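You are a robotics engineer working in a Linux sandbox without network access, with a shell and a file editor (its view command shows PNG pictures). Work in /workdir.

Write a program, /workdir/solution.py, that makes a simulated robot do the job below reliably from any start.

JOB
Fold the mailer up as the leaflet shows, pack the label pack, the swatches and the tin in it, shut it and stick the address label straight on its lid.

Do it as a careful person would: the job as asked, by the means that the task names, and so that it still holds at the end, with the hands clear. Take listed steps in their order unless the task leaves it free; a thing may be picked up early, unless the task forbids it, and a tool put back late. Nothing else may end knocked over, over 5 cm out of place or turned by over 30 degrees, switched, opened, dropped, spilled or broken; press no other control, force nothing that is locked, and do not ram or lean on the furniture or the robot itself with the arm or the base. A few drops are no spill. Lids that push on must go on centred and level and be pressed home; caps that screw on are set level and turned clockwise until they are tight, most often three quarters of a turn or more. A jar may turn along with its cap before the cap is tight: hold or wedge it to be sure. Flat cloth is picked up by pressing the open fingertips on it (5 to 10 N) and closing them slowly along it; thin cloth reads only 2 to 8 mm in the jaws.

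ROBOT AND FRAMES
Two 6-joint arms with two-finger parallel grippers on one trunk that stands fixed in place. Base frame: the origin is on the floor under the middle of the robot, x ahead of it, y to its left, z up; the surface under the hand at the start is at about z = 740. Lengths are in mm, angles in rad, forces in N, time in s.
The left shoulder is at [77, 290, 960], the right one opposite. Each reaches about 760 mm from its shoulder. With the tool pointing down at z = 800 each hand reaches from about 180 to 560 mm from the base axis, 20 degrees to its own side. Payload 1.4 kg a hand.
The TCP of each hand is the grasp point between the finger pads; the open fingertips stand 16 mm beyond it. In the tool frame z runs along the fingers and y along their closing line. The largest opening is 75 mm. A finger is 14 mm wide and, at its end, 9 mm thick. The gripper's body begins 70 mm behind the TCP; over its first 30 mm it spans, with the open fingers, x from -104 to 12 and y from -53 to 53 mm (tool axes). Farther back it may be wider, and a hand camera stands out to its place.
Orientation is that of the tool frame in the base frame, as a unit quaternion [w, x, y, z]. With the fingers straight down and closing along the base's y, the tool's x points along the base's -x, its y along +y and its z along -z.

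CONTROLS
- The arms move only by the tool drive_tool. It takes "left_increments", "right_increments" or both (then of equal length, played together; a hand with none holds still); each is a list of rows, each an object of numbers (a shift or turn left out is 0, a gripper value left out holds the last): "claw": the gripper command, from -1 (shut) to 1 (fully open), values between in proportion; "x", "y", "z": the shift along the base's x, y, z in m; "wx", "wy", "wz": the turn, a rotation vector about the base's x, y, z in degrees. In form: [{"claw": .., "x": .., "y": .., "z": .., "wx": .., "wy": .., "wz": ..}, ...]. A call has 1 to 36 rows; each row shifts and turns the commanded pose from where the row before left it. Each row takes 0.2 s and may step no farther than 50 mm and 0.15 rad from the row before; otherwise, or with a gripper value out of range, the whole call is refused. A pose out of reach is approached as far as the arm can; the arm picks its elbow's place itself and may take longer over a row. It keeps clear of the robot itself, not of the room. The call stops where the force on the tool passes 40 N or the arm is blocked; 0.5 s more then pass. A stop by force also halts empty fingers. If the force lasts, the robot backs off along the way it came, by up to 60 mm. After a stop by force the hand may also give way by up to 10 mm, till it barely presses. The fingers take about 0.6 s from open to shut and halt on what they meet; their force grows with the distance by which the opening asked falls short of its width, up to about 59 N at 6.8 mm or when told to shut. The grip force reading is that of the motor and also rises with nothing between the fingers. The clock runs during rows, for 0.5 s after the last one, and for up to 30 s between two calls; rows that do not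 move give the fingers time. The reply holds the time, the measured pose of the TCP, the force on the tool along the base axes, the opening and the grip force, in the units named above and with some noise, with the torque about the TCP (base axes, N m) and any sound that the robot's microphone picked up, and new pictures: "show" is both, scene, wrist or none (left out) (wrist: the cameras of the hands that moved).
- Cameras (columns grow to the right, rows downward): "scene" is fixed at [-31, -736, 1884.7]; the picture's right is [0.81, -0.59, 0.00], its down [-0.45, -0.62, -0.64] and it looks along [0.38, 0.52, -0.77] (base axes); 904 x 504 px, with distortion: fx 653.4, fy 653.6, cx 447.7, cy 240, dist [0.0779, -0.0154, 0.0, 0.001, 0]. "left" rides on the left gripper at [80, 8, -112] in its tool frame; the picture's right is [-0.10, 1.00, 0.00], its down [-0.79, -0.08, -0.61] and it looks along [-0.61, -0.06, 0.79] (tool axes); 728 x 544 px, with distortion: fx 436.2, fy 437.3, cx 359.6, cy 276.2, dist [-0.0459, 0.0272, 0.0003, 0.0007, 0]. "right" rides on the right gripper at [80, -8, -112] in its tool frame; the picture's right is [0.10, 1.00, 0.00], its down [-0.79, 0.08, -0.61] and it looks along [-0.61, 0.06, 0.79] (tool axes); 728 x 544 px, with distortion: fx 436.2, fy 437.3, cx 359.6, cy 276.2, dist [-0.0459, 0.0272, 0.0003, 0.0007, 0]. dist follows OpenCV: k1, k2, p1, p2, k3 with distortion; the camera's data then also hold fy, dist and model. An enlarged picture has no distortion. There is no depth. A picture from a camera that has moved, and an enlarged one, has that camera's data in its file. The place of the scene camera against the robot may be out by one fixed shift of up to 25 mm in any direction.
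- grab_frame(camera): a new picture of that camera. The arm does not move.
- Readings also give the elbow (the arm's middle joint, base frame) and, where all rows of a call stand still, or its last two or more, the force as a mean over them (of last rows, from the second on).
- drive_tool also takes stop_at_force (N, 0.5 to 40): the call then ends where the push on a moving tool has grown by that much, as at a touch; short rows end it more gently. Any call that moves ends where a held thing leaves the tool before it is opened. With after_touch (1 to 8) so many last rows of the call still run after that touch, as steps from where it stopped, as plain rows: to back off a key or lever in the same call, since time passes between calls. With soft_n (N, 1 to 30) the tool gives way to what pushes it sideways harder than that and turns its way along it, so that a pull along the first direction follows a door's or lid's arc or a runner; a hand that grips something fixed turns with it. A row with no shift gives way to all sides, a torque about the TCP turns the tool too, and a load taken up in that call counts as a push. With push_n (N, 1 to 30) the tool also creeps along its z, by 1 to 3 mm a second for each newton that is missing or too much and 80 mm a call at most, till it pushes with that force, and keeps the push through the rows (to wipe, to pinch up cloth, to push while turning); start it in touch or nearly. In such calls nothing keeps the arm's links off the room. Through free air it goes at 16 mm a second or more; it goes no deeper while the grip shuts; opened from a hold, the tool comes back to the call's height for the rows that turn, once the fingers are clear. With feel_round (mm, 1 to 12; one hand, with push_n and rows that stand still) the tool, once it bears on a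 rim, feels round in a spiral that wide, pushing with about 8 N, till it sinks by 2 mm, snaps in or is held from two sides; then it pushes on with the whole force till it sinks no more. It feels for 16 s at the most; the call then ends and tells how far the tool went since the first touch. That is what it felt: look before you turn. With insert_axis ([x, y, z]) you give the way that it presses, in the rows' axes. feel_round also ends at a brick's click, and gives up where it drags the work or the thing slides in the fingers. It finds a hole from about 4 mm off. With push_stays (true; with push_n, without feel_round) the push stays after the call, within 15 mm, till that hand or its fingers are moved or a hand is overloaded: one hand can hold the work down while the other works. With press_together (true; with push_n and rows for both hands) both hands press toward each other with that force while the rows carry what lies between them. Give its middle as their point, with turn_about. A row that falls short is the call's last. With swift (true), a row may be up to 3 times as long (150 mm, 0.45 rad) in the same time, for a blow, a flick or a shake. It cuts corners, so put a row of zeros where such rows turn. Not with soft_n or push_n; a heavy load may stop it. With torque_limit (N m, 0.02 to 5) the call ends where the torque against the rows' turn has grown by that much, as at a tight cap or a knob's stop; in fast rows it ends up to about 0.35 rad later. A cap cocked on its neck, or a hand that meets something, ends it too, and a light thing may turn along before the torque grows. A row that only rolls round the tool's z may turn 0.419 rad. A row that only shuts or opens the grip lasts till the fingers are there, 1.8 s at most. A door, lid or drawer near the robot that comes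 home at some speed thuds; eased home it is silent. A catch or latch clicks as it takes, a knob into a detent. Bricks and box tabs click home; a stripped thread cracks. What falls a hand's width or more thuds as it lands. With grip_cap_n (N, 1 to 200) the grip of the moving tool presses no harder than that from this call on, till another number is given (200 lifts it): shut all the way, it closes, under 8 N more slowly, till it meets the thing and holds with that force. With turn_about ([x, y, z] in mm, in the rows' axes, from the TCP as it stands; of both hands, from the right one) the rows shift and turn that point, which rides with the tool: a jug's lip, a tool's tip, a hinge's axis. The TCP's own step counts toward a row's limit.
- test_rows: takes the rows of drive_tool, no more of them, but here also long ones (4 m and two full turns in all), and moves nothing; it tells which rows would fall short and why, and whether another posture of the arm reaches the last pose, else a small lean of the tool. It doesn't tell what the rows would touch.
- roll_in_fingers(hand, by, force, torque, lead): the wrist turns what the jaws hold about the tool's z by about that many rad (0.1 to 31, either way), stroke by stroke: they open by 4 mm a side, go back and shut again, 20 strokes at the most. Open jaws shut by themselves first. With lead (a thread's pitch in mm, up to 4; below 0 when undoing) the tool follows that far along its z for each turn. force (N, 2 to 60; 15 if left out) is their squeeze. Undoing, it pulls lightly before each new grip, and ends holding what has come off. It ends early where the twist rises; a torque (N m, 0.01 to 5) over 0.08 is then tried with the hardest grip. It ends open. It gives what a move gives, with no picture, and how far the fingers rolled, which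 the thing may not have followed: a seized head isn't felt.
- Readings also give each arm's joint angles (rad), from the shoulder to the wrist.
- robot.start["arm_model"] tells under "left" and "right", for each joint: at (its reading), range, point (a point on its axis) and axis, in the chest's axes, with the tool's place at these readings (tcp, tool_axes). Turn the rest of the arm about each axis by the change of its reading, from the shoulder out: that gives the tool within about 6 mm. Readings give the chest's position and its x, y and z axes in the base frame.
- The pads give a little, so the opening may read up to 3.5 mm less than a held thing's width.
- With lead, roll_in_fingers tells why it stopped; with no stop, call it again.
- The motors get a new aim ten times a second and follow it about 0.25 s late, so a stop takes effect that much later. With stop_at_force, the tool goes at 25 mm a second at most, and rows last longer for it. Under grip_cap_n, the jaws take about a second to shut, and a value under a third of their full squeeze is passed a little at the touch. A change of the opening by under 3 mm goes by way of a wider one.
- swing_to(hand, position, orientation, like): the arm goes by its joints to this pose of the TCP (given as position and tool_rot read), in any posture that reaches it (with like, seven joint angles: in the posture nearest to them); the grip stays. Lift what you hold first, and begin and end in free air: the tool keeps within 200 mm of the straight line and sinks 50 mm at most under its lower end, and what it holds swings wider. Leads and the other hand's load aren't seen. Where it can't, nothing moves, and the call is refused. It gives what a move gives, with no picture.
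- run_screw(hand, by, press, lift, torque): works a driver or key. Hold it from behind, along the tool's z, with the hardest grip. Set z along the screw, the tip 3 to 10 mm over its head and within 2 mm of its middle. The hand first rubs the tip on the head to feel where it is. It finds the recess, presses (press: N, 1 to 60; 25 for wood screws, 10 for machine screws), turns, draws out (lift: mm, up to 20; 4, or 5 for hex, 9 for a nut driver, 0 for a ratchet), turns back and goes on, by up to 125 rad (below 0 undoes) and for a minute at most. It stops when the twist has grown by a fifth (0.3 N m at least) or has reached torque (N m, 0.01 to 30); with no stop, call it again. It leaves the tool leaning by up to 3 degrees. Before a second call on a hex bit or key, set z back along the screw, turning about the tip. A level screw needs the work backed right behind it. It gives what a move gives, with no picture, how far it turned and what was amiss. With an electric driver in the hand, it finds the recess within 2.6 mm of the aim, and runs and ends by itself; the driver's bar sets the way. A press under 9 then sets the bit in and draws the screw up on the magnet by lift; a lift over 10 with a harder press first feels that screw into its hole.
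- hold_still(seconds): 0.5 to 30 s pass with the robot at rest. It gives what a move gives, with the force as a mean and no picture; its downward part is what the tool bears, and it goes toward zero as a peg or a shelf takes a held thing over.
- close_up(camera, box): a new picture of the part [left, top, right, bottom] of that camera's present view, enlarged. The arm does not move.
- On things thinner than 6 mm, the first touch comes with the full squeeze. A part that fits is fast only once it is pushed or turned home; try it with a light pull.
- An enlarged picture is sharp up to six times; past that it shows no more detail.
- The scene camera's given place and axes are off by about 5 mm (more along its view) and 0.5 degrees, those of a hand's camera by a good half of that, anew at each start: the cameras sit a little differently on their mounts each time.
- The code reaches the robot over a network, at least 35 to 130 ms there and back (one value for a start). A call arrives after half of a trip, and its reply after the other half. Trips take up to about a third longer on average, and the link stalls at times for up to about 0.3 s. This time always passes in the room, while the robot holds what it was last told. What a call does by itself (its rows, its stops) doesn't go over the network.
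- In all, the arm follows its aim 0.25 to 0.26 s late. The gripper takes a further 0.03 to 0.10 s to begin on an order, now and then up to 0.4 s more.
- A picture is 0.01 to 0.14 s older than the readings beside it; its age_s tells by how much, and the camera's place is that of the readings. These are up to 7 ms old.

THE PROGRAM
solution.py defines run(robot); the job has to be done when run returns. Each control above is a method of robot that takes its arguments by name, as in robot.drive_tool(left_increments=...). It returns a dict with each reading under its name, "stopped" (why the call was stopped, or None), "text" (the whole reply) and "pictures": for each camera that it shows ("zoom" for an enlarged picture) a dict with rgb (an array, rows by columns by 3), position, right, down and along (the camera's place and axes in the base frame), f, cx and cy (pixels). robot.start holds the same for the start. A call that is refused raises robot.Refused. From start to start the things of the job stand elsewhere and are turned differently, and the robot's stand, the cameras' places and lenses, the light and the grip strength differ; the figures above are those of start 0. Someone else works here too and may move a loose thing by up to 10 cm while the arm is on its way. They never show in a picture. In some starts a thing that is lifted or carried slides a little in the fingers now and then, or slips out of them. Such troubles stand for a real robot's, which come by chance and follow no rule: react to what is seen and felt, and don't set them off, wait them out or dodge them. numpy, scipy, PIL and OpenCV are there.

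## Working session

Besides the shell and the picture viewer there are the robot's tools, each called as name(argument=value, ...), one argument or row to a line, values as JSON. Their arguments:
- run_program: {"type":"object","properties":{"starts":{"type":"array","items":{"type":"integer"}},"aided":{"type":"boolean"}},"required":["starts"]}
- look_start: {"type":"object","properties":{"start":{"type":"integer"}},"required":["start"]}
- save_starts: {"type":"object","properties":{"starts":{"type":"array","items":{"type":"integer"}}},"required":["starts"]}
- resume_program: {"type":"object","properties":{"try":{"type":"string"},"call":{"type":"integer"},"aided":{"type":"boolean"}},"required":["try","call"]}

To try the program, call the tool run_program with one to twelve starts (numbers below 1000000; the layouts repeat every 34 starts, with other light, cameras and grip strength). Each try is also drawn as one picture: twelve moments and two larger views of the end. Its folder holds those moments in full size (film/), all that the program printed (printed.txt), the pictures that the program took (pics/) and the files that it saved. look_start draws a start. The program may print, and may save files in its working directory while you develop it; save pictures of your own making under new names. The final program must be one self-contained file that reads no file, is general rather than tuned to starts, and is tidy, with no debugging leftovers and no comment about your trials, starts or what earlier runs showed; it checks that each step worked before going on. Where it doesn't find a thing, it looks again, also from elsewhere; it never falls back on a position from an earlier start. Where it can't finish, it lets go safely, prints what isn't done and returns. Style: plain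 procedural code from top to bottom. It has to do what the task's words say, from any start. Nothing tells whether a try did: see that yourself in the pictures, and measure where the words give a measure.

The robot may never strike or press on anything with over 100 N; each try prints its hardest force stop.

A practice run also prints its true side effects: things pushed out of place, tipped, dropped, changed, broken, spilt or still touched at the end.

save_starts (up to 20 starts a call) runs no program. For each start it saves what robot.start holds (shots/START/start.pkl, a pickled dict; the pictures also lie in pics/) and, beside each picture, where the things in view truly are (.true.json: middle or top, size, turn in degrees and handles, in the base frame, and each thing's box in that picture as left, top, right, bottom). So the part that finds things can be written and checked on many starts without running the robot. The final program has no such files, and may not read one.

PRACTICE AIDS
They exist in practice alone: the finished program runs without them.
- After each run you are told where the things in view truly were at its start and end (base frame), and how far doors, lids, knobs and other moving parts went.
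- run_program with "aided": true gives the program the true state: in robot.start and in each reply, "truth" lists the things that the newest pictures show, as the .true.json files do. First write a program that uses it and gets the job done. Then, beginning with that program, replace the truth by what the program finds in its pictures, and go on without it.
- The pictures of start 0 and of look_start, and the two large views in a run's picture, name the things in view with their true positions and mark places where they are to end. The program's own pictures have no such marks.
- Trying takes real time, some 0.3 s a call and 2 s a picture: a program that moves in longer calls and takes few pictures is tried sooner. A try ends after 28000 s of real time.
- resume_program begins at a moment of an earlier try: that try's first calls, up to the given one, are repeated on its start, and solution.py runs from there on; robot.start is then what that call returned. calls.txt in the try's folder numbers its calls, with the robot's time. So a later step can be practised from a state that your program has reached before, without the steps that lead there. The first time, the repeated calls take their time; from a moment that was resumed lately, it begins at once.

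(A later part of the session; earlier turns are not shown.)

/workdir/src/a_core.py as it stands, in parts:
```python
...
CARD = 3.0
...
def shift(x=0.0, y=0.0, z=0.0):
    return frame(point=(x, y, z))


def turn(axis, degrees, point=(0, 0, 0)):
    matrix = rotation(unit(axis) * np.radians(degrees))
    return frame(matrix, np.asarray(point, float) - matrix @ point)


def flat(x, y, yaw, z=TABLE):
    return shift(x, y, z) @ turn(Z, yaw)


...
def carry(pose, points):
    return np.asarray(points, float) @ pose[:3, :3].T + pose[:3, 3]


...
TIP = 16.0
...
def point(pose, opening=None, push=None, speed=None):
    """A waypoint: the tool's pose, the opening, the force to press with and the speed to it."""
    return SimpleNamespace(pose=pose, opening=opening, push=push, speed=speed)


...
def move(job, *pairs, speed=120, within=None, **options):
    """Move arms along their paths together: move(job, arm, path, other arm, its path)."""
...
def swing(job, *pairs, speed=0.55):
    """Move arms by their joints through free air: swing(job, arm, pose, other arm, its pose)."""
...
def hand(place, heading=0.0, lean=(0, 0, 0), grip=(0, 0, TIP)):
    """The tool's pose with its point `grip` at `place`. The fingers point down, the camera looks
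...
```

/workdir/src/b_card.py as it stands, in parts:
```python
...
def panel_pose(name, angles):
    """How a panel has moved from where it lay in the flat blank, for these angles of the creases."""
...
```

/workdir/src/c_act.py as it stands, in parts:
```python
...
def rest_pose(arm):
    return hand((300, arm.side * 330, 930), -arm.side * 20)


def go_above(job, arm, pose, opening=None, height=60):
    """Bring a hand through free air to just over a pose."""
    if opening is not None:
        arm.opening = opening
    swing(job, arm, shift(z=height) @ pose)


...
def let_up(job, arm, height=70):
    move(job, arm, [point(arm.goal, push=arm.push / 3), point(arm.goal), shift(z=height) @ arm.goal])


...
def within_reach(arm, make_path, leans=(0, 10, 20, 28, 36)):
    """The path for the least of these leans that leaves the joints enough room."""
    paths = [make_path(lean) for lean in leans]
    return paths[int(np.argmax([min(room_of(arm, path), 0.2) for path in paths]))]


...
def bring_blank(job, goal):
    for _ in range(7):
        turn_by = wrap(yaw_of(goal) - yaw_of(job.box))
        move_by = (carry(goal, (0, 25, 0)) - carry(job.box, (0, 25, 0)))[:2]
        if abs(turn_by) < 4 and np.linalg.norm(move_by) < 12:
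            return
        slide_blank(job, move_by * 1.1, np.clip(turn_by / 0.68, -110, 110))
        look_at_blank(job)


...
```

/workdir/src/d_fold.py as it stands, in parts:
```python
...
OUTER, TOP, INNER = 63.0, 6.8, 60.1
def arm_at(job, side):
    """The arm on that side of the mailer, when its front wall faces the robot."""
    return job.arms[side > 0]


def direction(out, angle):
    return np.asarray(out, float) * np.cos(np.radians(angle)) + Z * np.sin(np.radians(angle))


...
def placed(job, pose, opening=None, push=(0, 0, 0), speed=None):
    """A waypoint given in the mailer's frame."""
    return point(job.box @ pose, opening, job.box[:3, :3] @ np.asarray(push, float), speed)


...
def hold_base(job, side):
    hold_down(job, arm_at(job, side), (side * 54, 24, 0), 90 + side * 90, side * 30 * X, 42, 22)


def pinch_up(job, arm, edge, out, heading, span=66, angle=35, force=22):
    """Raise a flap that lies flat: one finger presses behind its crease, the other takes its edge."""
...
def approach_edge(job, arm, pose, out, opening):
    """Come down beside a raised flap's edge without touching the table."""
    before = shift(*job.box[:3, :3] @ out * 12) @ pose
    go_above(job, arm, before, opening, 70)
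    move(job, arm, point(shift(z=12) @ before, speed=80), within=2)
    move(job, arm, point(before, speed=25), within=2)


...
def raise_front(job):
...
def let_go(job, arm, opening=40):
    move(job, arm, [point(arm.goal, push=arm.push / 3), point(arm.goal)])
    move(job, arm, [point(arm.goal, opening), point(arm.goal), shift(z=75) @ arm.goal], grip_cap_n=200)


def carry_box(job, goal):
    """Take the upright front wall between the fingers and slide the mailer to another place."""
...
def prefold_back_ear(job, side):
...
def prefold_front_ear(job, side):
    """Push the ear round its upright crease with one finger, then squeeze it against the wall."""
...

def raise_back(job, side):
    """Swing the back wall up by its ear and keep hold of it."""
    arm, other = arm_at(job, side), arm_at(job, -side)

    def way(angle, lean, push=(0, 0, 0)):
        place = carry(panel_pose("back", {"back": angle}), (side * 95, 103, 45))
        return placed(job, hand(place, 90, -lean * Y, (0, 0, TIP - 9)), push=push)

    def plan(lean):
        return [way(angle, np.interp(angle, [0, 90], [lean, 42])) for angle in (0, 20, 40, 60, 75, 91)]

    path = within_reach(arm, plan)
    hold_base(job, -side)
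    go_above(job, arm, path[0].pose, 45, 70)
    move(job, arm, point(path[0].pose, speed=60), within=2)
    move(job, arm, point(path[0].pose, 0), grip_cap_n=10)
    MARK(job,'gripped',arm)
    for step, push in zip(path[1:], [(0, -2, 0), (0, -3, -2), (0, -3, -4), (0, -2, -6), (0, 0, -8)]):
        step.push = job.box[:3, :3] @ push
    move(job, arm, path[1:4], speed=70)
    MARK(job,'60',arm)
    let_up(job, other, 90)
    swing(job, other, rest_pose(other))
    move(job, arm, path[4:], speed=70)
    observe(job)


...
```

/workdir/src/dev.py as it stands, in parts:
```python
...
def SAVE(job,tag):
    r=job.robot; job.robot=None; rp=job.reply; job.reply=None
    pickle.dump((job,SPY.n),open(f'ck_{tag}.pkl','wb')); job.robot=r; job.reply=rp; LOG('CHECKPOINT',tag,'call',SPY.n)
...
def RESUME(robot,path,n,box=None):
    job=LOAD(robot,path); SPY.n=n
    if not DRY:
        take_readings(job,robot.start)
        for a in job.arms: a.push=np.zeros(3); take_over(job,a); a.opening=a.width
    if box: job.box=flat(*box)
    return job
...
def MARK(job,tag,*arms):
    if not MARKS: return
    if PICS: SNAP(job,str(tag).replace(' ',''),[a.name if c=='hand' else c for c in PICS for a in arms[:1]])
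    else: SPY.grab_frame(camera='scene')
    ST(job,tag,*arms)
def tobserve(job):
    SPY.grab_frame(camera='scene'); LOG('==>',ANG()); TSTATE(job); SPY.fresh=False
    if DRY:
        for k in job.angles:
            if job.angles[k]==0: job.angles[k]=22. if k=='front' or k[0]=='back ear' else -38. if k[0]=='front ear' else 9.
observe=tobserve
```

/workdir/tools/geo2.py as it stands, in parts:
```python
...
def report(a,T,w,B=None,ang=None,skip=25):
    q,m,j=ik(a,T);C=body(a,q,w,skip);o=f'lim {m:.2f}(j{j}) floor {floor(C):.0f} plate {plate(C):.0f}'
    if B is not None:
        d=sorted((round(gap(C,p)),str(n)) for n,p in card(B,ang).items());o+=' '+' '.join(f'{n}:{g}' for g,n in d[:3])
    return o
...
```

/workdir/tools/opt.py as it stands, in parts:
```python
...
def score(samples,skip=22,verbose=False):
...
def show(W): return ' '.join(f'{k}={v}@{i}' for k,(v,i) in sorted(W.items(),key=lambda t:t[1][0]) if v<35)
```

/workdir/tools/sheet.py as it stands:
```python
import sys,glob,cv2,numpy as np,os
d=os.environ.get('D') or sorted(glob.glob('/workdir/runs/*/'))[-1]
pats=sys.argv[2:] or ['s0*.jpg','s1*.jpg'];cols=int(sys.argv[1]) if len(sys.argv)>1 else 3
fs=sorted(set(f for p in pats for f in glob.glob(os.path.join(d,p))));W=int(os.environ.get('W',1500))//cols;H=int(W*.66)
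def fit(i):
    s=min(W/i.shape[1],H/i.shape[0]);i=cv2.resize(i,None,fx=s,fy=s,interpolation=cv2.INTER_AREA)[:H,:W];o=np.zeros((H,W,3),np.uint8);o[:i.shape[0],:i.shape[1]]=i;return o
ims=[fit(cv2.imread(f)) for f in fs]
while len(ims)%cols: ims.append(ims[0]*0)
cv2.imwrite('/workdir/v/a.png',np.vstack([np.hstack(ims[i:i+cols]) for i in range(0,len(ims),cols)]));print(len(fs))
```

View /workdir/start0/pics/000_scene.png

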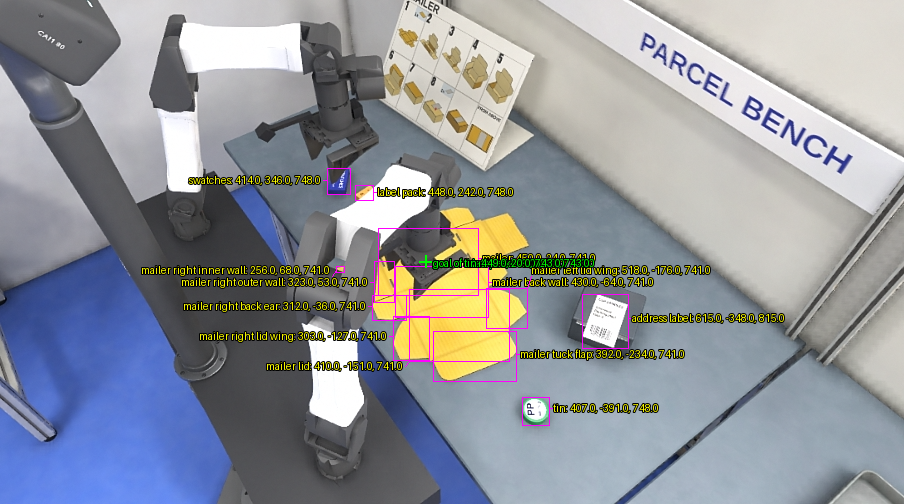

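```bash
cd /workdir && D=runs/004_start7/pics W=1500 python3 tools/sheet.py 3 '00*_zoom.png'
```

```text
9
```

View /workdir/v/a.png

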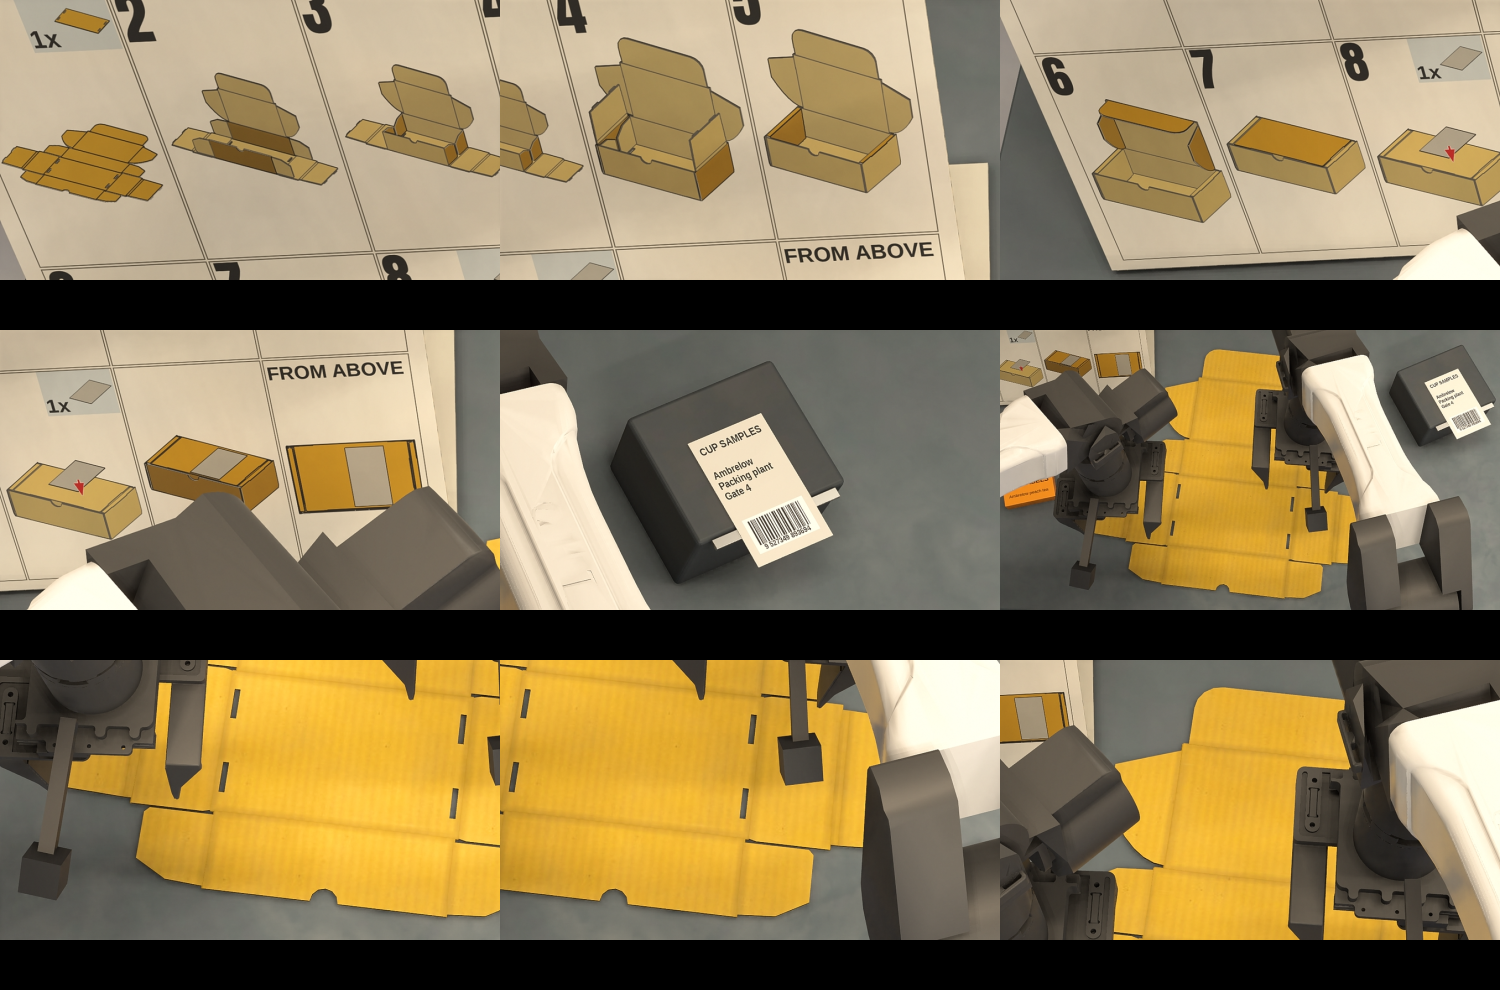

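```bash
cd /workdir && tail -22 runs/045_start7/log.txt | cut -c1-260; python3 - <<'E'
import json
t=json.load(open('/workdir/shots/7/pics/000_scene.true.json'))['things']
for x in t:
    if any(k in x['name'] for k in('right outer','right wall top','right inner','mailer lid','tuck','right lid wing','address')) or x['name']=='mailer': print(x)
E
```

```text
[215 397s] CHECKPOINT b call 215
[227 418s] 50  r:tip[130.4 -43.8  12.6] err[ 3.4 -4.7 -3.4] F[ 2.6 -2.3  3. ] w0 F=89 lfe=-31 lbe=91 lI~19 rfe=49 rbe=91 rP=1 rI=22 rW~1 box=[370, -27, 742],-99,t0
[229 420s] 130  r:tip[ 97.3 -56.1   9.7] err[18.4  4.3 -6.3] F[12.1 -5.3 17.5] w60 F=89 lfe=-31 lbe=91 lI~19 rfe=112 rbe=91 rP=1 rI=22 rW~1 box=[371, -25, 741],-98,t0
[231 423s] squeezed  r:tip[ 72.8 -52.   13.1] err[ 0.8  5.  -2.9] F[ 1.5 -1.5  0.5] w6 F=89 lfe=-31 lbe=91 lI~19 rfe=172 rbe=91 rP=1 rI=22 rW~1 box=[371, -25, 742],-98,t0
[235 429s] ==> F=85 lfe=-31 lbe=91 lI~19 rfe=91 rbe=91 rP=1 rI=22 rW~1 box=[370, -25, 742],-98,t0
[246 451s] 50  l:tip[-129.2  -43.2   15.3] err[-2.1 -4.1 -0.7] F[-2.2 -3.1  2.1] w0 F=90 lfe=53 lbe=91 lI=19 rfe=91 rbe=91 rP=1 rI~22 rW~1 box=[372, -23, 742],-98,t0
[248 453s] 130  l:tip[-85.  -61.3  13.5] err[-6.1 -0.9 -2.5] F[-0.1  2.2 -1.7] w60 F=90 lfe=137 lbe=91 lI=19 rfe=91 rbe=91 rP=1 rI~22 rW~1 box=[372, -23, 742],-98,t0
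[250 455s] squeezed  l:tip[-74.9 -53.5  15.9] err[-2.9  3.5 -0.1] F[-0.  -1.3  1. ] w6 F=90 lfe=172 lbe=91 lI=19 rfe=91 rbe=91 rP=1 rI~22 rW~1 box=[372, -23, 742],-98,t0
[254 461s] ==> F=86 lfe=93 lbe=91 lI=19 rfe=91 rbe=91 rP=1 rI~22 rW~1 box=[372, -23, 742],-98,t0
[254 461s] CHECKPOINT c call 254
[266 481s] gripped  l:tip[-94.1 107.1  35.1] err[ 0.9  2.5 -1. ] F[ 1.7  1.5 -0.7] w27 F=86 lfe~93 lbe=91 lI~19 rfe=91 rbe=91 rP=1 rI~22 rW~1 box=[372, -23, 741],-98,t0
[268 484s] 60  l:tip[-97.3  32.1  39.3] err[ -2.3 -15.9 -14.3] F[ 1.1  6.  -0.2] w2 F=86 B=13 lfe=93 lbe=88 lI~19 rfe=91 rbe=88 rP=1 rI~22 rW~1 box=[363, -24, 741],-92,t0
[272 491s] ==> F=85 B=4 lfe=93 lbe=89 lI=19 rfe~91 rbe=88 rP~1 rI~22 rW~1 box=[347, -21, 742],-89,t0
[281 503s] (26, 50, 75)  r:tip[225.3  -1.1  73.6] err[ 6.1 -1.1 -0.8] F[ 2.  -0.6 -1.5] w75 F~85 B=3 lfe=93 lbe=92 lO=2 lI=19 rfe~91 rbe~88 rO=14 rP=12 rI=50 rW~1 box=[346, -20, 744],-89,t2
[283 506s] (90, 68, 75)  r:tip[98.8 -3.2 84.3] err[-1.3 -3.2 -3. ] F[ 1.9 -2.2  1.5] w75 F~85 B=2 lfe=93 lbe=90 lO=1 lI=19 rfe=91 rbe~88 rO=90 rP=11 rI=68 rW~1 box=[346, -20, 742],-89,t0
[285 508s] (92, 148, 75)  r:tip[88.7  5.4 32.9] err[-15.9   5.4   2.5] F[-2.9 -0.6  2.7] w75 F=85 B~2 lfe=93 lbe=90 lI~19 rfe=88 rbe=90 rO=82 rP=7 rI=117 rW~1 box=[347, -21, 741],-88,t0
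[287 509s] (90, 172, 16)  r:tip[89.   4.6 30.1] err[-3.1  4.6  6.6] F[0.1 0.6 8.6] w60 F=86 B~2 lfe=93 lbe=87 lI~19 rfe=94 rbe=90 rO=77 rP=4 rI=113 rW~1 box=[346, -26, 741],-87,t0
[289 511s] squeezed  r:tip[88.4  4.2 29.1] err[-1.6  4.2  6.7] F[ 2.3 -2.7 10. ] w60 F=86 B~2 lfe=93 lbe=87 lI~19 rfe=96 rbe=90 rO=77 rP=4 rI=113 rW~1 box=[346, -26, 741],-87,t0
[291 512s] ==> F=87 B~2 lfe=93 lbe=87 lI~19 rfe=102 rbe=90 rO=81 rP=3 rI=114 rW~1 box=[346, -26, 741],-87,t0
[298 521s]    ~ left hand out of reach, approached as far as the arm can: row 1 (row 1: the arm would meet the robot's body; short by 6.0 mm and 0.017 rad)
[299 522s] EXC Stopped('the arm was stopped: it could not go on') [('run', 'roll_side(job,-1)'), ('roll_side', 'approach_edge(job, arm, path[0].pose, out, 75)'), ('approach_edge', 'move(job, arm, point(shift(z=12) @ before, speed=8')]
[300 522s] F=88 lfe~93 lbe~87 lI=19 rfe=97 rbe=90 rO=80 rP=3 rI=117 rW~1 box=[347, -26, 741],-88,t0
{'name': 'mailer', 'centre': [362.0, -96.0, 741.0], 'size': [196.0, 118.0, 3.0], 'yaw': -94.0, 'tilt': 0, 'foot_top_z': [740.0, 743.0], 'box': [373, 194, 486, 267]}
{'name': 'address label', 'centre': [540.0, -438.0, 815.0], 'size': [60.0, 105.0, 0.0], 'yaw': -63.0, 'tilt': 0, 'foot_top_z': [814.0, 816.0], 'box': [595, 103, 653, 163]}
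{'name': 'mailer right outer wall', 'centre': [353.0, -226.0, 741.0], 'moves': 'turns', 'axis': [-1.0, 0.07, 0.0], 'pivot': [355.0, -194.0, 741.0], 'now': -0.0, 'shut_open': [90.0, 0.0], 'box': [479, 206, 520, 271]}
{'name': 'mailer right wall top', 'centre': [351.0, -260.0, 741.0], 'moves': 'turns', 'axis': [-1.0, 0.07, 0.0], 'pivot': [351.0, -257.0, 741.0], 'now': 0.0, 'shut_open': [90.0, 0.0], 'box': [514, 211, 523, 270]}
{'name': 'mailer right inner wall', 'centre': [348.0, -295.0, 741.0], 'handles': [[347.0, -318.0, 741.0]], 'moves': 'turns', 'axis': [-1.0, 0.07, 0.0], 'pivot': [351.0, -264.0, 741.0], 'now': 0.0, 'shut_open': [90.0, 0.0], 'box': [517, 212, 536, 271]}
```

```bash
cd /workdir && python3 - <<'E'
import re
s=open('src/d_fold.py').read()
i=s.index('def raise_back')
s=s[:i]+'''def shut(job, arm, force, near=12):
    """Close the jaws on something thin with a limited force, and wait till they are there."""
    move(job, arm, point(arm.goal, near, arm.push), grip_cap_n=200)
    for _ in range(4):
        before = arm.width
        move(job, arm, point(arm.goal, 0, arm.push), grip_cap_n=force)
        if before - arm.width < 0.5:
            break


def raise_back(job, side):
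    """Swing the back wall up by its ear and keep hold of it."""
    arm, other = arm_at(job, side), arm_at(job, -side)

    def way(angle, lean, push=(0, 0, 0)):
        place = carry(panel_pose("back", {"back": angle}), (side * 95, 103, 42))
        return placed(job, hand(place, 90, -lean * Y, (0, 0, TIP - 9)), push=push)

    def plan(lean):
        return [way(angle, np.interp(angle, [0, 90], [lean, 42])) for angle in (0, 20, 40, 60, 75, 91)]

    path = within_reach(arm, plan)
    hold_base(job, -side)
    go_above(job, arm, path[0].pose, 45, 70)
    move(job, arm, point(path[0].pose, speed=60), within=2)
    shut(job, arm, 12)
    MARK(job,'gripped',arm)
    for step, push in zip(path[1:], [(0, -2, 0), (0, -3, -2), (0, -3, -4), (0, -2, -6), (0, 0, -8)]):
        step.push = job.box[:3, :3] @ push
    move(job, arm, path[1:4], speed=70)
    MARK(job,'60',arm)
    let_up(job, other, 90)
    swing(job, other, rest_pose(other))
    move(job, arm, path[4:], speed=70)
    MARK(job,'up',arm)
    observe(job)


def side_path(job, side, lean):
    out = side * X
    start = job.angles["top", side] + job.angles["inner", side]
    bite = min(14, INNER * np.sin(np.radians(start)) - 7)

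    def way(outer, top, inner, depth, opening, tilt, aside, press):
        total = outer + top + inner
        hinge = (98.3 * out + CARD / 2 * Z + OUTER * direction(out, outer) + TOP * direction(out, outer + top))
        if total < 90 - tilt:
            tip = hinge + direction(out, total) * INNER - direction(out, 90 - tilt) * depth
        else:
            tip = hinge + direction(out, total) * (INNER - depth)
        tip = tip + direction(out, total - 90) * CARD / 2
        back = np.interp(total + tilt, [165, 195], [6.5, 0])
        pose = turn(np.cross(Z, out), tilt) @ hand((0, 0, 0), 90, -aside * Y)
        pose = shift(*tip + direction(out, -tilt) * (back + opening / 2)) @ pose
        return placed(job, pose, opening, -press * Z)

    return [way(*stage) for stage in (
        (0, 0, start, bite, 0, 25, 10, 0), (6, 6, 32, bite - 2, 0, 25, 10, 0), (20, 10, 46, 14, 0, 25, 14, 0),
        (45, 11, 54, 19, 0, 25, 20, 0), (70, 11, 58, 22, 25, 25, lean, 0), (88, 11, 62, 24, 55, 25, lean, 1),
        (91, 13, 76, 24, 46, 25, lean, 3), (90, 18, 102, 22, 39, 15, lean, 5), (90, 30, 115, 22, 30, 6, lean, 5),
        (90, 50, 115, 22, 19, 0, lean, 3), (90, 90, 90, 24, 10, 0, lean, 0))]


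def roll_side(job, side):
    """Lift a side flap by its edge, roll it over the ears and squeeze it till its tabs take."""
    arm = arm_at(job, side)
    path = side_path(job, side, 28)
    approach_edge(job, arm, path[0].pose, side * X, 0)
    for a,b in((0,3),(3,6),(6,7),(7,8),(8,9),(9,10),(10,11)):
        move(job, arm, path[a:b], speed=70, grip_cap_n=200)
        MARK(job,b,arm)
    move(job, arm, [point(path[-1].pose, 0), path[-1].pose])
    MARK(job,'squeezed',arm)
    move(job, arm, point(path[-1].pose, push=-8 * Z))
    observe(job)
'''
open('src/d_fold.py','w').write(s)
E
cat > /tmp/t1.py <<'E'
exec(open('/workdir/tools/opt.py').read())
exec(open('/workdir/src/d_fold.py').read())
for cx in(345,370,430):
  for side in(1,-1):
    B=flat(cx,-25,-93)
    ang={'front':88,'back':90,**{(k,s):91 for k in('front ear','back ear') for s in(1,-1)},('top',side):1,('inner',side):20}
    job=SimpleNamespace(box=B,angles=ang,arms=[L,R])
    P=side_path(job,side,28)
    hold=[(L,B@hand(carry(panel_pose('back',{'back':90}),(-95,103,42)),90,-42*Y,(0,0,7)),3,[('back ear',-1),('front ear',-1)])] if side>0 else [(R,side_path(SimpleNamespace(box=B,angles={('top',1):0,('inner',1):20}),1,28)[-1].pose,10,[('back ear',1),('front ear',1)])]
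    print(cx,side,show(score([(B,ang,[(ARM[side],p.pose,p.opening,[('inner',side),('back ear',side),('front ear',side)])]+hold) for p in P])))
E
python3 /tmp/t1.py
cat > src/x11.py <<'E'
def run(robot):
    job=RESUME(robot,'/workdir/runs/045_start7/ck_c.pkl',254); L,R=job.arms
    swing(job,L,rest_pose(L),R,rest_pose(R))
    if not DRY: observe(job)
    raise_back(job,-1)
    SAVE(job,'c2')
    roll_side(job,1)
    let_go(job,L)
    observe(job)
    roll_side(job,-1)
    SAVE(job,'d')
    let_go(job,L,30)
    let_go(job,R,30)
    observe(job)
E
./mk x11.py; python3 tools/dry.py 7
```

```text
345 1 rcard=8.5@8 lcard=12.7@0 hands=33.8@9
345 -1 lcard=8.6@8 rcard=8.7@0 hands=29.2@9
370 1 rcard=8.5@8 lcard=12.7@0
370 -1 lcard=8.6@8 rcard=8.7@0 hands=33.9@9
430 1 rcard=8.5@8 lcard=12.7@0
430 -1 lcard=8.7@8 rcard=8.8@10
[321 68s] ==> 
time 68
```

```bash
cd /workdir && cat >> /tmp/t1.py <<'E'
side=1;B=flat(370,-25,-93);job=SimpleNamespace(box=B,angles={('top',1):1,('inner',1):20})
for lean in(28,34,38):
  print(lean)
  for p in side_path(job,1,lean)[3::2]+side_path(job,1,lean)[-1:]: print('  ',report(R,p.pose,p.opening,B,ang))
E
python3 /tmp/t1.py | tail -18
```

```text
28
   lim 0.34(j3) floor 103 plate 77 ('wing', 1):25 lid:56 tuck:58
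   lim 0.23(j3) floor 74 plate 66 tuck:11 lid:12 ('wing', 1):14
   lim 0.32(j3) floor 59 plate 68 ('wing', 1):1 lid:1 tuck:6
   lim 0.46(j3) floor 52 plate 68 ('wing', 1):1 lid:1 ('front ear', 1):7
   lim 0.44(j3) floor 48 plate 68 ('wing', 1):1 lid:1 ('front ear', 1):4
34
   lim 0.34(j3) floor 103 plate 77 ('wing', 1):25 lid:56 tuck:58
   lim 0.13(j3) floor 72 plate 59 tuck:19 lid:23 ('wing', 1):26
   lim 0.23(j3) floor 57 plate 60 ('front ear', 1):12 ('wing', 1):12 lid:12
   lim 0.36(j3) floor 50 plate 61 ('front ear', 1):7 ('wing', 1):13 lid:13
   lim 0.35(j3) floor 46 plate 60 ('front ear', 1):4 ('wing', 1):13 lid:13
38
   lim 0.34(j3) floor 103 plate 77 ('wing', 1):25 lid:56 tuck:58
   lim 0.07(j3) floor 70 plate 55 tuck:26 lid:30 ('wing', 1):33
   lim 0.17(j3) floor 56 plate 56 ('front ear', 1):11 ('wing', 1):21 lid:21
   lim 0.30(j3) floor 49 plate 56 ('front ear', 1):7 ('back ear', 1):21 ('wing', 1):21
   lim 0.29(j3) floor 45 plate 56 ('front ear', 1):4 ('back ear', 1):16 front:19
```

```bash
cd /workdir && sed -i 's/side_path(job, side, 28)/side_path(job, side, 31)/; s/pose = shift(\*tip + direction(out, -tilt) \* (back + opening \/ 2)) @ pose/pose = shift(*tip + direction(out, -tilt) * (back + opening \/ 2) - 5 * Y) @ pose/' src/d_fold.py && sed -i 's/^def run(robot):/PICS=("scene",)\ndef run(robot):/' src/x11.py && ./mk x11.py && python3 tools/dry.py 7
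```

```text
[321 68s] ==> 
time 68
```

resume_program(
  try="runs/045_start7",
  call=254,
  aided=true,
)

```text
start 7: the program ran to its end; ended at 464 s after 5 calls; force stops 1, the hardest at 40 N; side effects: none; picture: runs/046_start7/film.png
truly, at the start (base frame, mm): mailer middle [362.0, -96.0, 741.0], turned -94.0 degrees; label pack middle [389.0, 230.0, 748.0], turned -74.0 degrees; mailer inside top [366.0, -96.0, 743.0], turned -94.0 degrees; address label middle [540.0, -438.0, 815.0], turned -63.0 degrees; mailer left front ear middle [282.0, 31.0, 741.0], turned to -0.0 degrees (shut 90.0, open 0.0); mailer right outer wall middle [353.0, -226.0, 741.0], turned to -0.0 degrees (shut 90.0, open 0.0); mailer right wall top middle [351.0, -260.0, 741.0], turned to 0.0 degrees (shut 90.0, open 0.0); mailer right front ear middle [265.0, -210.0, 741.0], turned to -0.0 degrees (shut 90.0, open 0.0); mailer left outer wall middle [372.0, 34.0, 741.0], turned to -0.0 degrees (shut 90.0, open 0.0); mailer right back ear middle [443.0, -223.0, 741.0], turned to 0.0 degrees (shut 90.0, open 0.0); mailer left wall top middle [374.0, 69.0, 741.0], turned to 0.0 degrees (shut 90.0, open 0.0); mailer right inner wall middle [348.0, -295.0, 741.0], turned to 0.0 degrees (shut 90.0, open 0.0); mailer left inner wall middle [377.0, 103.0, 741.0], turned to 0.0 degrees (shut 90.0, open 0.0); mailer front wall middle [272.0, -89.0, 741.0], turned to 0.0 degrees (shut 90.0, open 0.0); mailer back wall middle [453.0, -102.0, 741.0], turned to -0.0 degrees (shut 90.0, open 0.0); mailer left back ear middle [460.0, 19.0, 741.0], turned to 0.0 degrees (shut 90.0, open 0.0)
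truly, at the end (base frame, mm): mailer middle [376.0, -39.0, 743.0], turned 13.0 degrees; label pack middle [265.0, 475.0, 748.0], turned 40.0 degrees; mailer inside top [375.0, -36.0, 744.0], turned 13.0 degrees; swatches middle [363.0, 394.0, 748.0], turned -22.0 degrees; tin middle [265.0, -374.0, 748.0], turned 79.0 degrees; address label middle [540.0, -438.0, 815.0], turned -63.0 degrees; mailer tuck flap middle [317.0, 218.0, 749.0], turned to 0.5 degrees (shut 90.0, open 0.0); mailer left front ear middle [278.0, -153.0, 745.0], turned to 1.0 degrees (shut 90.0, open 0.0); mailer lid middle [336.0, 135.0, 746.0], turned to -1.1 degrees (shut 90.0, open 0.0); mailer right lid wing middle [443.0, 161.0, 747.0], turned to 0.7 degrees (shut 90.0, open 0.0); mailer left lid wing middle [228.0, 111.0, 746.0], turned to 0.4 degrees (shut 90.0, open 0.0); mailer front wall middle [396.0, -127.0, 745.0], turned to 0.1 degrees (shut 90.0, open 0.0); label feeder middle [567.0, -424.0, 777.0], turned -63.0 degrees; mailer left outer wall middle [249.0, -69.0, 743.0], turned to 0.1 degrees (shut 90.0, open 0.0); mailer left wall top middle [215.0, -76.0, 743.0], turned to -0.1 degrees (shut 90.0, open 0.0); mailer left inner wall middle [182.0, -84.0, 743.0], turned to -0.0 degrees (shut 90.0, open 0.0)
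truly, parts that move: mailer left front ear turns from 90 (shut) to 0 (open) degrees: -0 at the start, -0 to 1.1 on the way, 1 at the end; mailer right outer wall turns from 90 (shut) to 0 (open) degrees: -0 at the start, -0 to 0.8 on the way, 0.3 at the end; mailer right wall top turns from 90 (shut) to 0 (open) degrees: 0 at the start, 0 to 0.1 on the way, 0 at the end; mailer right front ear turns from 90 (shut) to 0 (open) degrees: -0 at the start, -0 to 1.4 on the way, 1.3 at the end; mailer left outer wall turns from 90 (shut) to 0 (open) degrees: -0 at the start, -0 to 0.2 on the way, 0.1 at the end; mailer right back ear turns from 90 (shut) to 0 (open) degrees: 0 at the start, 0 to 0.8 on the way, 0.7 at the end; mailer left wall top turns from 90 (shut) to 0 (open) degrees: 0 at the start, -0.1 to 0 on the way, -0.1 at the end; mailer right inner wall turns from 90 (shut) to 0 (open) degrees: 0 at the start, 0 to 0 on the way, -0 at the end
```

```bash
cd /workdir && ./lg 230 4
```

```text
[258 462s] ==> L=-1 lfe=1 rW=1 box=[376, -39, 743],13,t1
[258 462s] EXC Trouble('the right hand cannot reach [503.  14. 864.]') [('run', 'raise_back(job,-1)'), ('raise_back', 'hold_base(job, -side)'), ('hold_base', 'hold_down(job, arm_at(job, side), (side * 54, 24, ')]
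[259 462s] L=-1 lfe=1 rW=1 box=[376, -39, 743],13,t1
```

```bash
cd /workdir && head -12 runs/045_start7/log.txt | cut -c1-220; sed -n 38,56p runs/045_start7/calls.txt | cut -c1-200; grep -h "slide stopped" runs/*/log.txt | cut -c1-200; python3 tools/rec.py 42 47 l | cut -c1-220;  python3 tools/rec.py 42 47 r | cut -c1-220; cat tools/rec.py
```

```text
[40 74s] ==>  box=[362, -96, 741],-94,t0
[46 89s] slide stopped time: 89.2
left_position: [323.2, 62.9, 762.3]
left_tool_rot: [0.105, 0.359, 0.9
[48 90s] ==> rfe=1 box=[376, -63, 741],-40,t0
[53 101s] ==> lW=1 rfe=1 box=[406, -40, 742],-1,t0
[64 122s] ==> F=12 lW~1 rfe=1 box=[407, -45, 742],-1,t0
[71 137s] ==> F=20 lW~1 rfe=1 box=[407, -48, 742],-1,t0
[83 159s] over149  r:tip[ 54.8 -21.   26.9] err[ -7.2 -14.7   3.5] F[ -4.4 -12.5  21. ] w0 F=147 lfe=-25 lW~1 rfe=-25 box=[407, -47, 741],0,t0
[85 160s] more156  r:tip[ 54.8 -18.4  21.9] err[ -7.2 -12.   -1.6] F[-0.8 -9.9 21.5] w0 F=155 lfe=-54 lW~1 rfe=-54 box=[407, -47, 741],0,t0
[87 161s] more160  r:tip[ 54.6 -17.1  19.5] err[ -7.4 -10.8  -4. ] F[ -3.1 -10.9  26.1] w0 F=157 lfe=-64 lW~1 rfe=-58 box=[407, -47, 741],0,t0
[91 168s] ==> F=85 lfe=-31 lW=1 rfe~-58 box=[407, -47, 742],0,t0
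38 73.6 s swing_to
39 74.4 s swing_to
40 74.5 s grab_frame
41 79.4 s drive_tool
42 80.9 s drive_tool
43 82.4 s drive_tool
44 87.5 s drive_tool
45 88.3 s swing_to
46 89.2 s swing_to
47 90.4 s drive_tool
48 90.5 s grab_frame
49 93.0 s drive_tool
50 94.6 s drive_tool
51 96.1 s drive_tool
52 101.0 s drive_tool
53 101.1 s grab_frame
54 103.3 s drive_tool
55 105.4 s drive_tool
56 106.9 s drive_tool
[46 86s] slide stopped time: 86.5
[46 89s] slide stopped time: 89.2
import sys,pickle,subprocess
exec(open('/workdir/tools/geo2.py').read())
D=subprocess.getoutput('/workdir/last');f=open(D+'/rec.pkl','rb');a,b=int(sys.argv[1]),int(sys.argv[2]);h=sys.argv[3]
while 1:
    try: n,name,c,aim,q,lag,push,F,M,T=pickle.load(f)
    except EOFError: break
    if a<=n<=b and name[0]==h: print(n,'tip',carry(T,TIP*Z),'F',F,'push',push,'c-q',np.round((c-q)*1000),'aim-q',np.round((aim-q)*1000))
```

```bash
cd /workdir && sed -i 's#D=subprocess.getoutput(./workdir/last.)#import os;D=os.environ.get("D") or subprocess.getoutput("/workdir/last")#' tools/rec.py && D=runs/045_start7 python3 tools/rec.py 42 52 l | cut -c1-220;  D=runs/045_start7 python3 tools/rec.py 42 52 r | cut -c1-220
```

```text
42 tip [483.2 -29.8 757.7] F [0.3 0.8 0.6] push [0. 0. 0.] c-q [ -1.  28.  16. -18. -10.  -0.] aim-q [-6.  6.  0.  4.  3.  9.]
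43 tip [481.1 -28.1 744.6] F [ 0.6 -0.5 11.3] push [  0.   0. -10.] c-q [-0. 84. 50. 24.  2.  1.] aim-q [-5. -3. -2.  3.  5.  9.]
44 tip [326.1  68.6 743.9] F [ 0.7 -2.1  2.6] push [0. 0. 0.] c-q [  77.  -89. -158.  328.   51.   -7.] aim-q [  78.  -63. -141.  306.   37.   -6.]
45 tip [326.4  68.6 744.1] F [0.2 0.2 3.1] push [0. 0. 0.] c-q [-1.  1. -1.  1. -3.  0.] aim-q [-1.  1. -1.  1. -3.  0.]
46 tip [326.4  68.6 744.1] F [-1.   0.   2.2] push [0. 0. 0.] c-q [-1.  1. -1.  1. -3.  0.] aim-q [-1.  1. -1.  1. -3.  0.]
47 tip [327.4  68.  795.6] F [-0.4 -0.2 -1.2] push [0. 0. 0.] c-q [ -5. -17. -24.  33.  11. -15.] aim-q [-1.  9. -7. 11. -3.  3.]
49 tip [444.4  66.5 795.9] F [-2.4  1.9  0.6] push [0. 0. 0.] c-q [ -6.  31. -32.  -7. -17. -17.] aim-q [ -1.   9. -15.  -7.  -2.   1.]
50 tip [449.1  62.1 754.5] F [ 0.7 -0.7  0.7] push [0. 0. 0.] c-q [ -4.  19.  23. -28.  -9.  -4.] aim-q [-2. -3.  7. -6.  4.  4.]
51 tip [448.6  63.1 745.3] F [ 1.2 -0.8 16.6] push [  0.   0. -10.] c-q [-1. 74. 50. 17. -6. -3.] aim-q [ 1. -3.  3. -3.  6.  4.]
52 tip [342.3  90.1 796.6] F [-0.9  0.6 -1.5] push [0. 0. 0.] c-q [ -1. -21. -22.  25.  13. -12.] aim-q [ -1.   5.  -5.   3.   0. -13.]
42 tip [ 289.5 -161.9  752.9] F [0.  0.2 1.1] push [0. 0. 0.] c-q [ 10.  21.  16. -26. -11.  10.] aim-q [ 5. -1.  0. -4.  4. -8.]
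43 tip [ 288.6 -162.3  744.6] F [ 0.8 -1.3 14.2] push [  0.   0. -10.] c-q [  9.  55.  23. -72.  -2.   5.] aim-q [  4.   2.  -7.   2.   2. -10.]
44 tip [ 470.3 -117.1  745. ] F [ 0.4  0.  -0.8] push [0. 0. 0.] c-q [  69.  -61. -170.   67.   50.   -5.] aim-q [  67.  -35. -153.   45.   36.   -6.]
45 tip [ 470.1 -117.5  745.1] F [0.1 0.3 0.8] push [0. 0. 0.] c-q [  69.  -62. -168.   63.   48.   -6.] aim-q [  66.  -36. -151.   41.   34.   -7.]
46 tip [ 470.5 -118.2  745. ] F [ 0.4 -0.4 -0.2] push [0. 0. 0.] c-q [ 2. -0.  1.  0. -0. -0.] aim-q [ 2. -0.  1.  0. -0. -0.]
47 tip [ 469.6 -118.8  792.2] F [-0.1  0.7 -0.9] push [0. 0. 0.] c-q [ -3. -19. -41.  42.  11.  -9.] aim-q [ -1.   7. -24.  20.  -3.  -2.]
49 tip [ 332.9 -146.4  792.9] F [ 3.3  0.9 -0.5] push [0. 0. 0.] c-q [ 11. -27.   7. -21. -16. -12.] aim-q [ 6. -1. -9.  1. -1.  6.]
50 tip [ 333.4 -143.9  750. ] F [-0.3 -0.7  1.6] push [0. 0. 0.] c-q [  8.  16.  12. -17.  -8.   5.] aim-q [ 3. -6. -4.  5.  7. 13.]
51 tip [ 334.1 -143.   744.8] F [ 0.9 -1.4 14.3] push [  0.   0. -10.] c-q [  6.  62.  28. -70.  -2.   5.] aim-q [ 1.  3. -4.  2.  6. 11.]
52 tip [ 456.6 -115.3  790.4] F [ 0.1 -0.5 -1.8] push [0. 0. 0.] c-q [ -0. -42.  -5.  13.  10.  -5.] aim-q [ -3. -16.  12.  -9.  -5. -15.]
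```

```bash
cd /workdir && sed -i 's/np.clip(turn_by \/ 0.68, -110, 110)/np.clip(turn_by \/ 0.68, -72, 72)/; s/for _ in range(7):/for _ in range(10):/' src/c_act.py && cat > src/x11.py <<'E'
CX=400
def early(robot):
    global MARKS
    MARKS=False
    job=RESUME(robot,'/workdir/runs/010_start7/ck_cal.pkl',37); L,R=job.arms
    observe(job)
    bring_blank(job,flat(CX,-40,0))
    swing(job,L,rest_pose(L))
    if DRY: job.angles['front']=0
    raise_front(job)
    swing(job,L,rest_pose(L))
    carry_box(job,flat(390,-25,-97))
    for side in(1,-1):
        swing(job,L,rest_pose(L),R,rest_pose(R))
        for i in range(3):
            pinch_up(job,arm_at(job,side),np.array([side*228.2,0,0]),side*X,90,span=66,angle=40); observe(job)
            if job.angles['top',side]+job.angles['inner',side]>17: break
    for side in(1,-1):
        if DRY: job.angles['back ear',side]=0
        prefold_back_ear(job,side)
    for side in(1,-1):
        swing(job,L,rest_pose(L),R,rest_pose(R))
        prefold_front_ear(job,side)
    swing(job,L,rest_pose(L),R,rest_pose(R))
    SAVE(job,'c')
    MARKS=True
    return job
PICS=("scene",)
def run(robot):
    job=early(robot); L,R=job.arms
    raise_back(job,-1)
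    SAVE(job,'c2')
    roll_side(job,1)
    let_go(job,L)
    observe(job)
    roll_side(job,-1)
    SAVE(job,'d')
    let_go(job,L,30)
    let_go(job,R,30)
    observe(job)
E
./mk x11.py
```

```text
(no output)
```

resume_program(
  try="runs/032_start7",
  call=37,
  aided=true,
)

```text
start 7: the program ran to its end; ended at 88 s after 8 calls; force stops 0; side effects: none; picture: runs/047_start7/film.png
truly, at the start (base frame, mm): mailer middle [362.0, -96.0, 741.0], turned -94.0 degrees; label pack middle [389.0, 230.0, 748.0], turned -74.0 degrees; mailer inside top [366.0, -96.0, 743.0], turned -94.0 degrees; address label middle [540.0, -438.0, 815.0], turned -63.0 degrees; mailer left front ear middle [282.0, 31.0, 741.0], turned to -0.0 degrees (shut 90.0, open 0.0); mailer right outer wall middle [353.0, -226.0, 741.0], turned to -0.0 degrees (shut 90.0, open 0.0); mailer right wall top middle [351.0, -260.0, 741.0], turned to 0.0 degrees (shut 90.0, open 0.0); mailer right front ear middle [265.0, -210.0, 741.0], turned to -0.0 degrees (shut 90.0, open 0.0); mailer left outer wall middle [372.0, 34.0, 741.0], turned to -0.0 degrees (shut 90.0, open 0.0); mailer right back ear middle [443.0, -223.0, 741.0], turned to 0.0 degrees (shut 90.0, open 0.0); mailer left wall top middle [374.0, 69.0, 741.0], turned to 0.0 degrees (shut 90.0, open 0.0); mailer right inner wall middle [348.0, -295.0, 741.0], turned to 0.0 degrees (shut 90.0, open 0.0); mailer left inner wall middle [377.0, 103.0, 741.0], turned to 0.0 degrees (shut 90.0, open 0.0); mailer front wall middle [272.0, -89.0, 741.0], turned to 0.0 degrees (shut 90.0, open 0.0); mailer back wall middle [453.0, -102.0, 741.0], turned to -0.0 degrees (shut 90.0, open 0.0); mailer left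 back ear middle [460.0, 19.0, 741.0], turned to 0.0 degrees (shut 90.0, open 0.0)
truly, at the end (base frame, mm): mailer middle [377.0, -47.0, 742.0], turned -47.0 degrees; label pack middle [265.0, 475.0, 748.0], turned 40.0 degrees; mailer inside top [380.0, -44.0, 743.0], turned -47.0 degrees; swatches middle [363.0, 394.0, 748.0], turned -22.0 degrees; tin middle [265.0, -374.0, 748.0], turned 79.0 degrees; address label middle [540.0, -438.0, 815.0], turned -63.0 degrees; mailer right outer wall middle [466.0, -142.0, 742.0], turned to 0.0 degrees (shut 90.0, open 0.0); mailer left back ear middle [360.0, 102.0, 742.0], turned to 0.1 degrees (shut 90.0, open 0.0); mailer left outer wall middle [289.0, 48.0, 742.0], turned to -0.0 degrees (shut 90.0, open 0.0); mailer right wall top middle [490.0, -168.0, 742.0], turned to 0.1 degrees (shut 90.0, open 0.0); mailer right back ear middle [525.0, -75.0, 742.0], turned to 0.2 degrees (shut 90.0, open 0.0); mailer left wall top middle [265.0, 73.0, 742.0], turned to 0.3 degrees (shut 90.0, open 0.0); mailer left inner wall middle [242.0, 98.0, 742.0], turned to 0.0 degrees (shut 90.0, open 0.0); mailer right inner wall middle [513.0, -193.0, 742.0], turned to 0.0 degrees (shut 90.0, open 0.0); mailer back wall middle [444.0, 15.0, 742.0], turned to 0.0 degrees (shut 90.0, open 0.0); mailer left lid wing middle [434.0, 156.0, 742.0], turned to 0.3 degrees (shut 90.0, open 0.0)
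truly, parts that move: mailer left front ear turns from 90 (shut) to 0 (open) degrees: -0 at the start, -0 to -0 on the way, -0 at the end; mailer right outer wall turns from 90 (shut) to 0 (open) degrees: -0 at the start, -0 to -0 on the way, 0 at the end; mailer right wall top turns from 90 (shut) to 0 (open) degrees: 0 at the start, 0 to 0.1 on the way, 0.1 at the end; mailer right front ear turns from 90 (shut) to 0 (open) degrees: -0 at the start, -0 to 0.3 on the way, 0.3 at the end; mailer left outer wall turns from 90 (shut) to 0 (open) degrees: -0 at the start, -0 to -0 on the way, -0 at the end; mailer right back ear turns from 90 (shut) to 0 (open) degrees: 0 at the start, 0 to 0.2 on the way, 0.2 at the end; mailer left wall top turns from 90 (shut) to 0 (open) degrees: 0 at the start, 0 to 0.3 on the way, 0.3 at the end; mailer right inner wall turns from 90 (shut) to 0 (open) degrees: 0 at the start, 0 to 0 on the way, 0 at the end
```

```bash
cd /workdir; ./lg 230 4 | grep -v '==>.*zzz' | tail -42
```

```text
[40 74s] ==>  box=[362, -96, 741],-94,t0
[44 88s] EXC NameError("name 'look_at_blank' is not defined") [('run', 'job=early(robot); L,R=job.arms'), ('early', 'bring_blank(job,flat(CX,-40,0))'), ('bring_blank', 'look_at_blank(job)')]
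[45 88s]  box=[377, -47, 742],-47,t0
```

```bash
cd /workdir && cat >> src/dev.py <<'E'
def look_at_blank(job):
    tobserve(job)
    if DRY: job.box=flat(CX,-40,0)
E
./mk x11.py; python3 tools/dry.py 7 2>&1 | tail -8
```

```text
    move(job, arm, point(pose, speed=60), within=2.5)
    ~~~~^^^^^^^^^^^^^^^^^^^^^^^^^^^^^^^^^^^^^^^^^^^^^
  File "solution.py", line 266, in move
    send(job, arms, [joint_commands(arm, own) for arm, own in zip(arms, steps)], **options)
                     ~~~~~~~~~~~~~~^^^^^^^^^^
  File "solution.py", line 220, in joint_commands
    raise Trouble(f"the {arm.name} hand cannot reach {np.round(pose[:3, 3])}")
sol.Trouble: the left hand cannot reach [291.  40. 819.]
```

resume_program(
  try="runs/032_start7",
  call=37,
  aided=true,
)

```text
start 7: the program ran to its end; ended at 496 s after 228 calls; force stops 0; side effects: sample box left back ear is still touched; picture: runs/048_start7/film.png
truly, at the start (base frame, mm): mailer middle [362.0, -96.0, 741.0], turned -94.0 degrees; label pack middle [389.0, 230.0, 748.0], turned -74.0 degrees; mailer inside top [366.0, -96.0, 743.0], turned -94.0 degrees; address label middle [540.0, -438.0, 815.0], turned -63.0 degrees; mailer left front ear middle [282.0, 31.0, 741.0], turned to -0.0 degrees (shut 90.0, open 0.0); mailer right outer wall middle [353.0, -226.0, 741.0], turned to -0.0 degrees (shut 90.0, open 0.0); mailer right wall top middle [351.0, -260.0, 741.0], turned to 0.0 degrees (shut 90.0, open 0.0); mailer right front ear middle [265.0, -210.0, 741.0], turned to -0.0 degrees (shut 90.0, open 0.0); mailer left outer wall middle [372.0, 34.0, 741.0], turned to -0.0 degrees (shut 90.0, open 0.0); mailer right back ear middle [443.0, -223.0, 741.0], turned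 to 0.0 degrees (shut 90.0, open 0.0); mailer left wall top middle [374.0, 69.0, 741.0], turned to 0.0 degrees (shut 90.0, open 0.0); mailer right inner wall middle [348.0, -295.0, 741.0], turned to 0.0 degrees (shut 90.0, open 0.0); mailer left inner wall middle [377.0, 103.0, 741.0], turned to 0.0 degrees (shut 90.0, open 0.0); mailer front wall middle [272.0, -89.0, 741.0], turned to 0.0 degrees (shut 90.0, open 0.0); mailer back wall middle [453.0, -102.0, 741.0], turned to -0.0 degrees (shut 90.0, open 0.0); mailer left back ear middle [460.0, 19.0, 741.0], turned to 0.0 degrees (shut 90.0, open 0.0)
truly, at the end (base frame, mm): mailer middle [303.0, -6.0, 742.0], turned -98.0 degrees; label pack middle [265.0, 475.0, 748.0], turned 40.0 degrees; mailer inside top [307.0, -7.0, 743.0], turned -98.0 degrees; swatches middle [363.0, 394.0, 748.0], turned -22.0 degrees; tin middle [265.0, -374.0, 748.0], turned 79.0 degrees; address label middle [540.0, -438.0, 815.0], turned -63.0 degrees; mailer left back ear middle [405.0, 75.0, 768.0], turned to 90.6 degrees (shut 90.0, open 0.0); mailer right inner wall middle [277.0, -201.0, 754.0], turned to 22.0 degrees (shut 90.0, open 0.0); mailer left lid wing middle [497.0, 78.0, 742.0], turned to 0.4 degrees (shut 90.0, open 0.0); mailer right wall top middle [281.0, -170.0, 742.0], turned to 0.7 degrees (shut 90.0, open 0.0); mailer back wall middle [393.0, -19.0, 741.0], turned to 0.0 degrees (shut 90.0, open 0.0); mailer left outer wall middle [321.0, 122.0, 742.0], turned to 0.1 degrees (shut 90.0, open 0.0); mailer right outer wall middle [286.0, -135.0, 742.0], turned to 0.0 degrees (shut 90.0, open 0.0); mailer lid middle [481.0, -31.0, 742.0], turned to 0.0 degrees (shut 90.0, open 0.0); mailer left wall top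 middle [326.0, 157.0, 742.0], turned to 0.3 degrees (shut 90.0, open 0.0); mailer left front ear middle [281.0, 91.0, 774.0], turned to 93.9 degrees (shut 90.0, open 0.0)
truly, parts that move: mailer left front ear turns from 90 (shut) to 0 (open) degrees: -0 at the start, -64.7 to 169.1 on the way, 93.9 at the end; mailer right outer wall turns from 90 (shut) to 0 (open) degrees: -0 at the start, -0.2 to 0.2 on the way, 0 at the end; mailer right wall top turns from 90 (shut) to 0 (open) degrees: 0 at the start, 0 to 9.8 on the way, 0.7 at the end; mailer right front ear turns from 90 (shut) to 0 (open) degrees: -0 at the start, -58.9 to 172 on the way, 89.4 at the end; mailer left outer wall turns from 90 (shut) to 0 (open) degrees: -0 at the start, -0.2 to 0.1 on the way, 0.1 at the end; mailer right back ear turns from 90 (shut) to 0 (open) degrees: 0 at the start, 0 to 172 on the way, 78.9 at the end; mailer left wall top turns from 90 (shut) to 0 (open) degrees: 0 at the start, -1 to 10.6 on the way, 0.3 at the end; mailer right inner wall turns from 90 (shut) to 0 (open) degrees: 0 at the start, -0.2 to 53.6 on the way, 22 at the end
```

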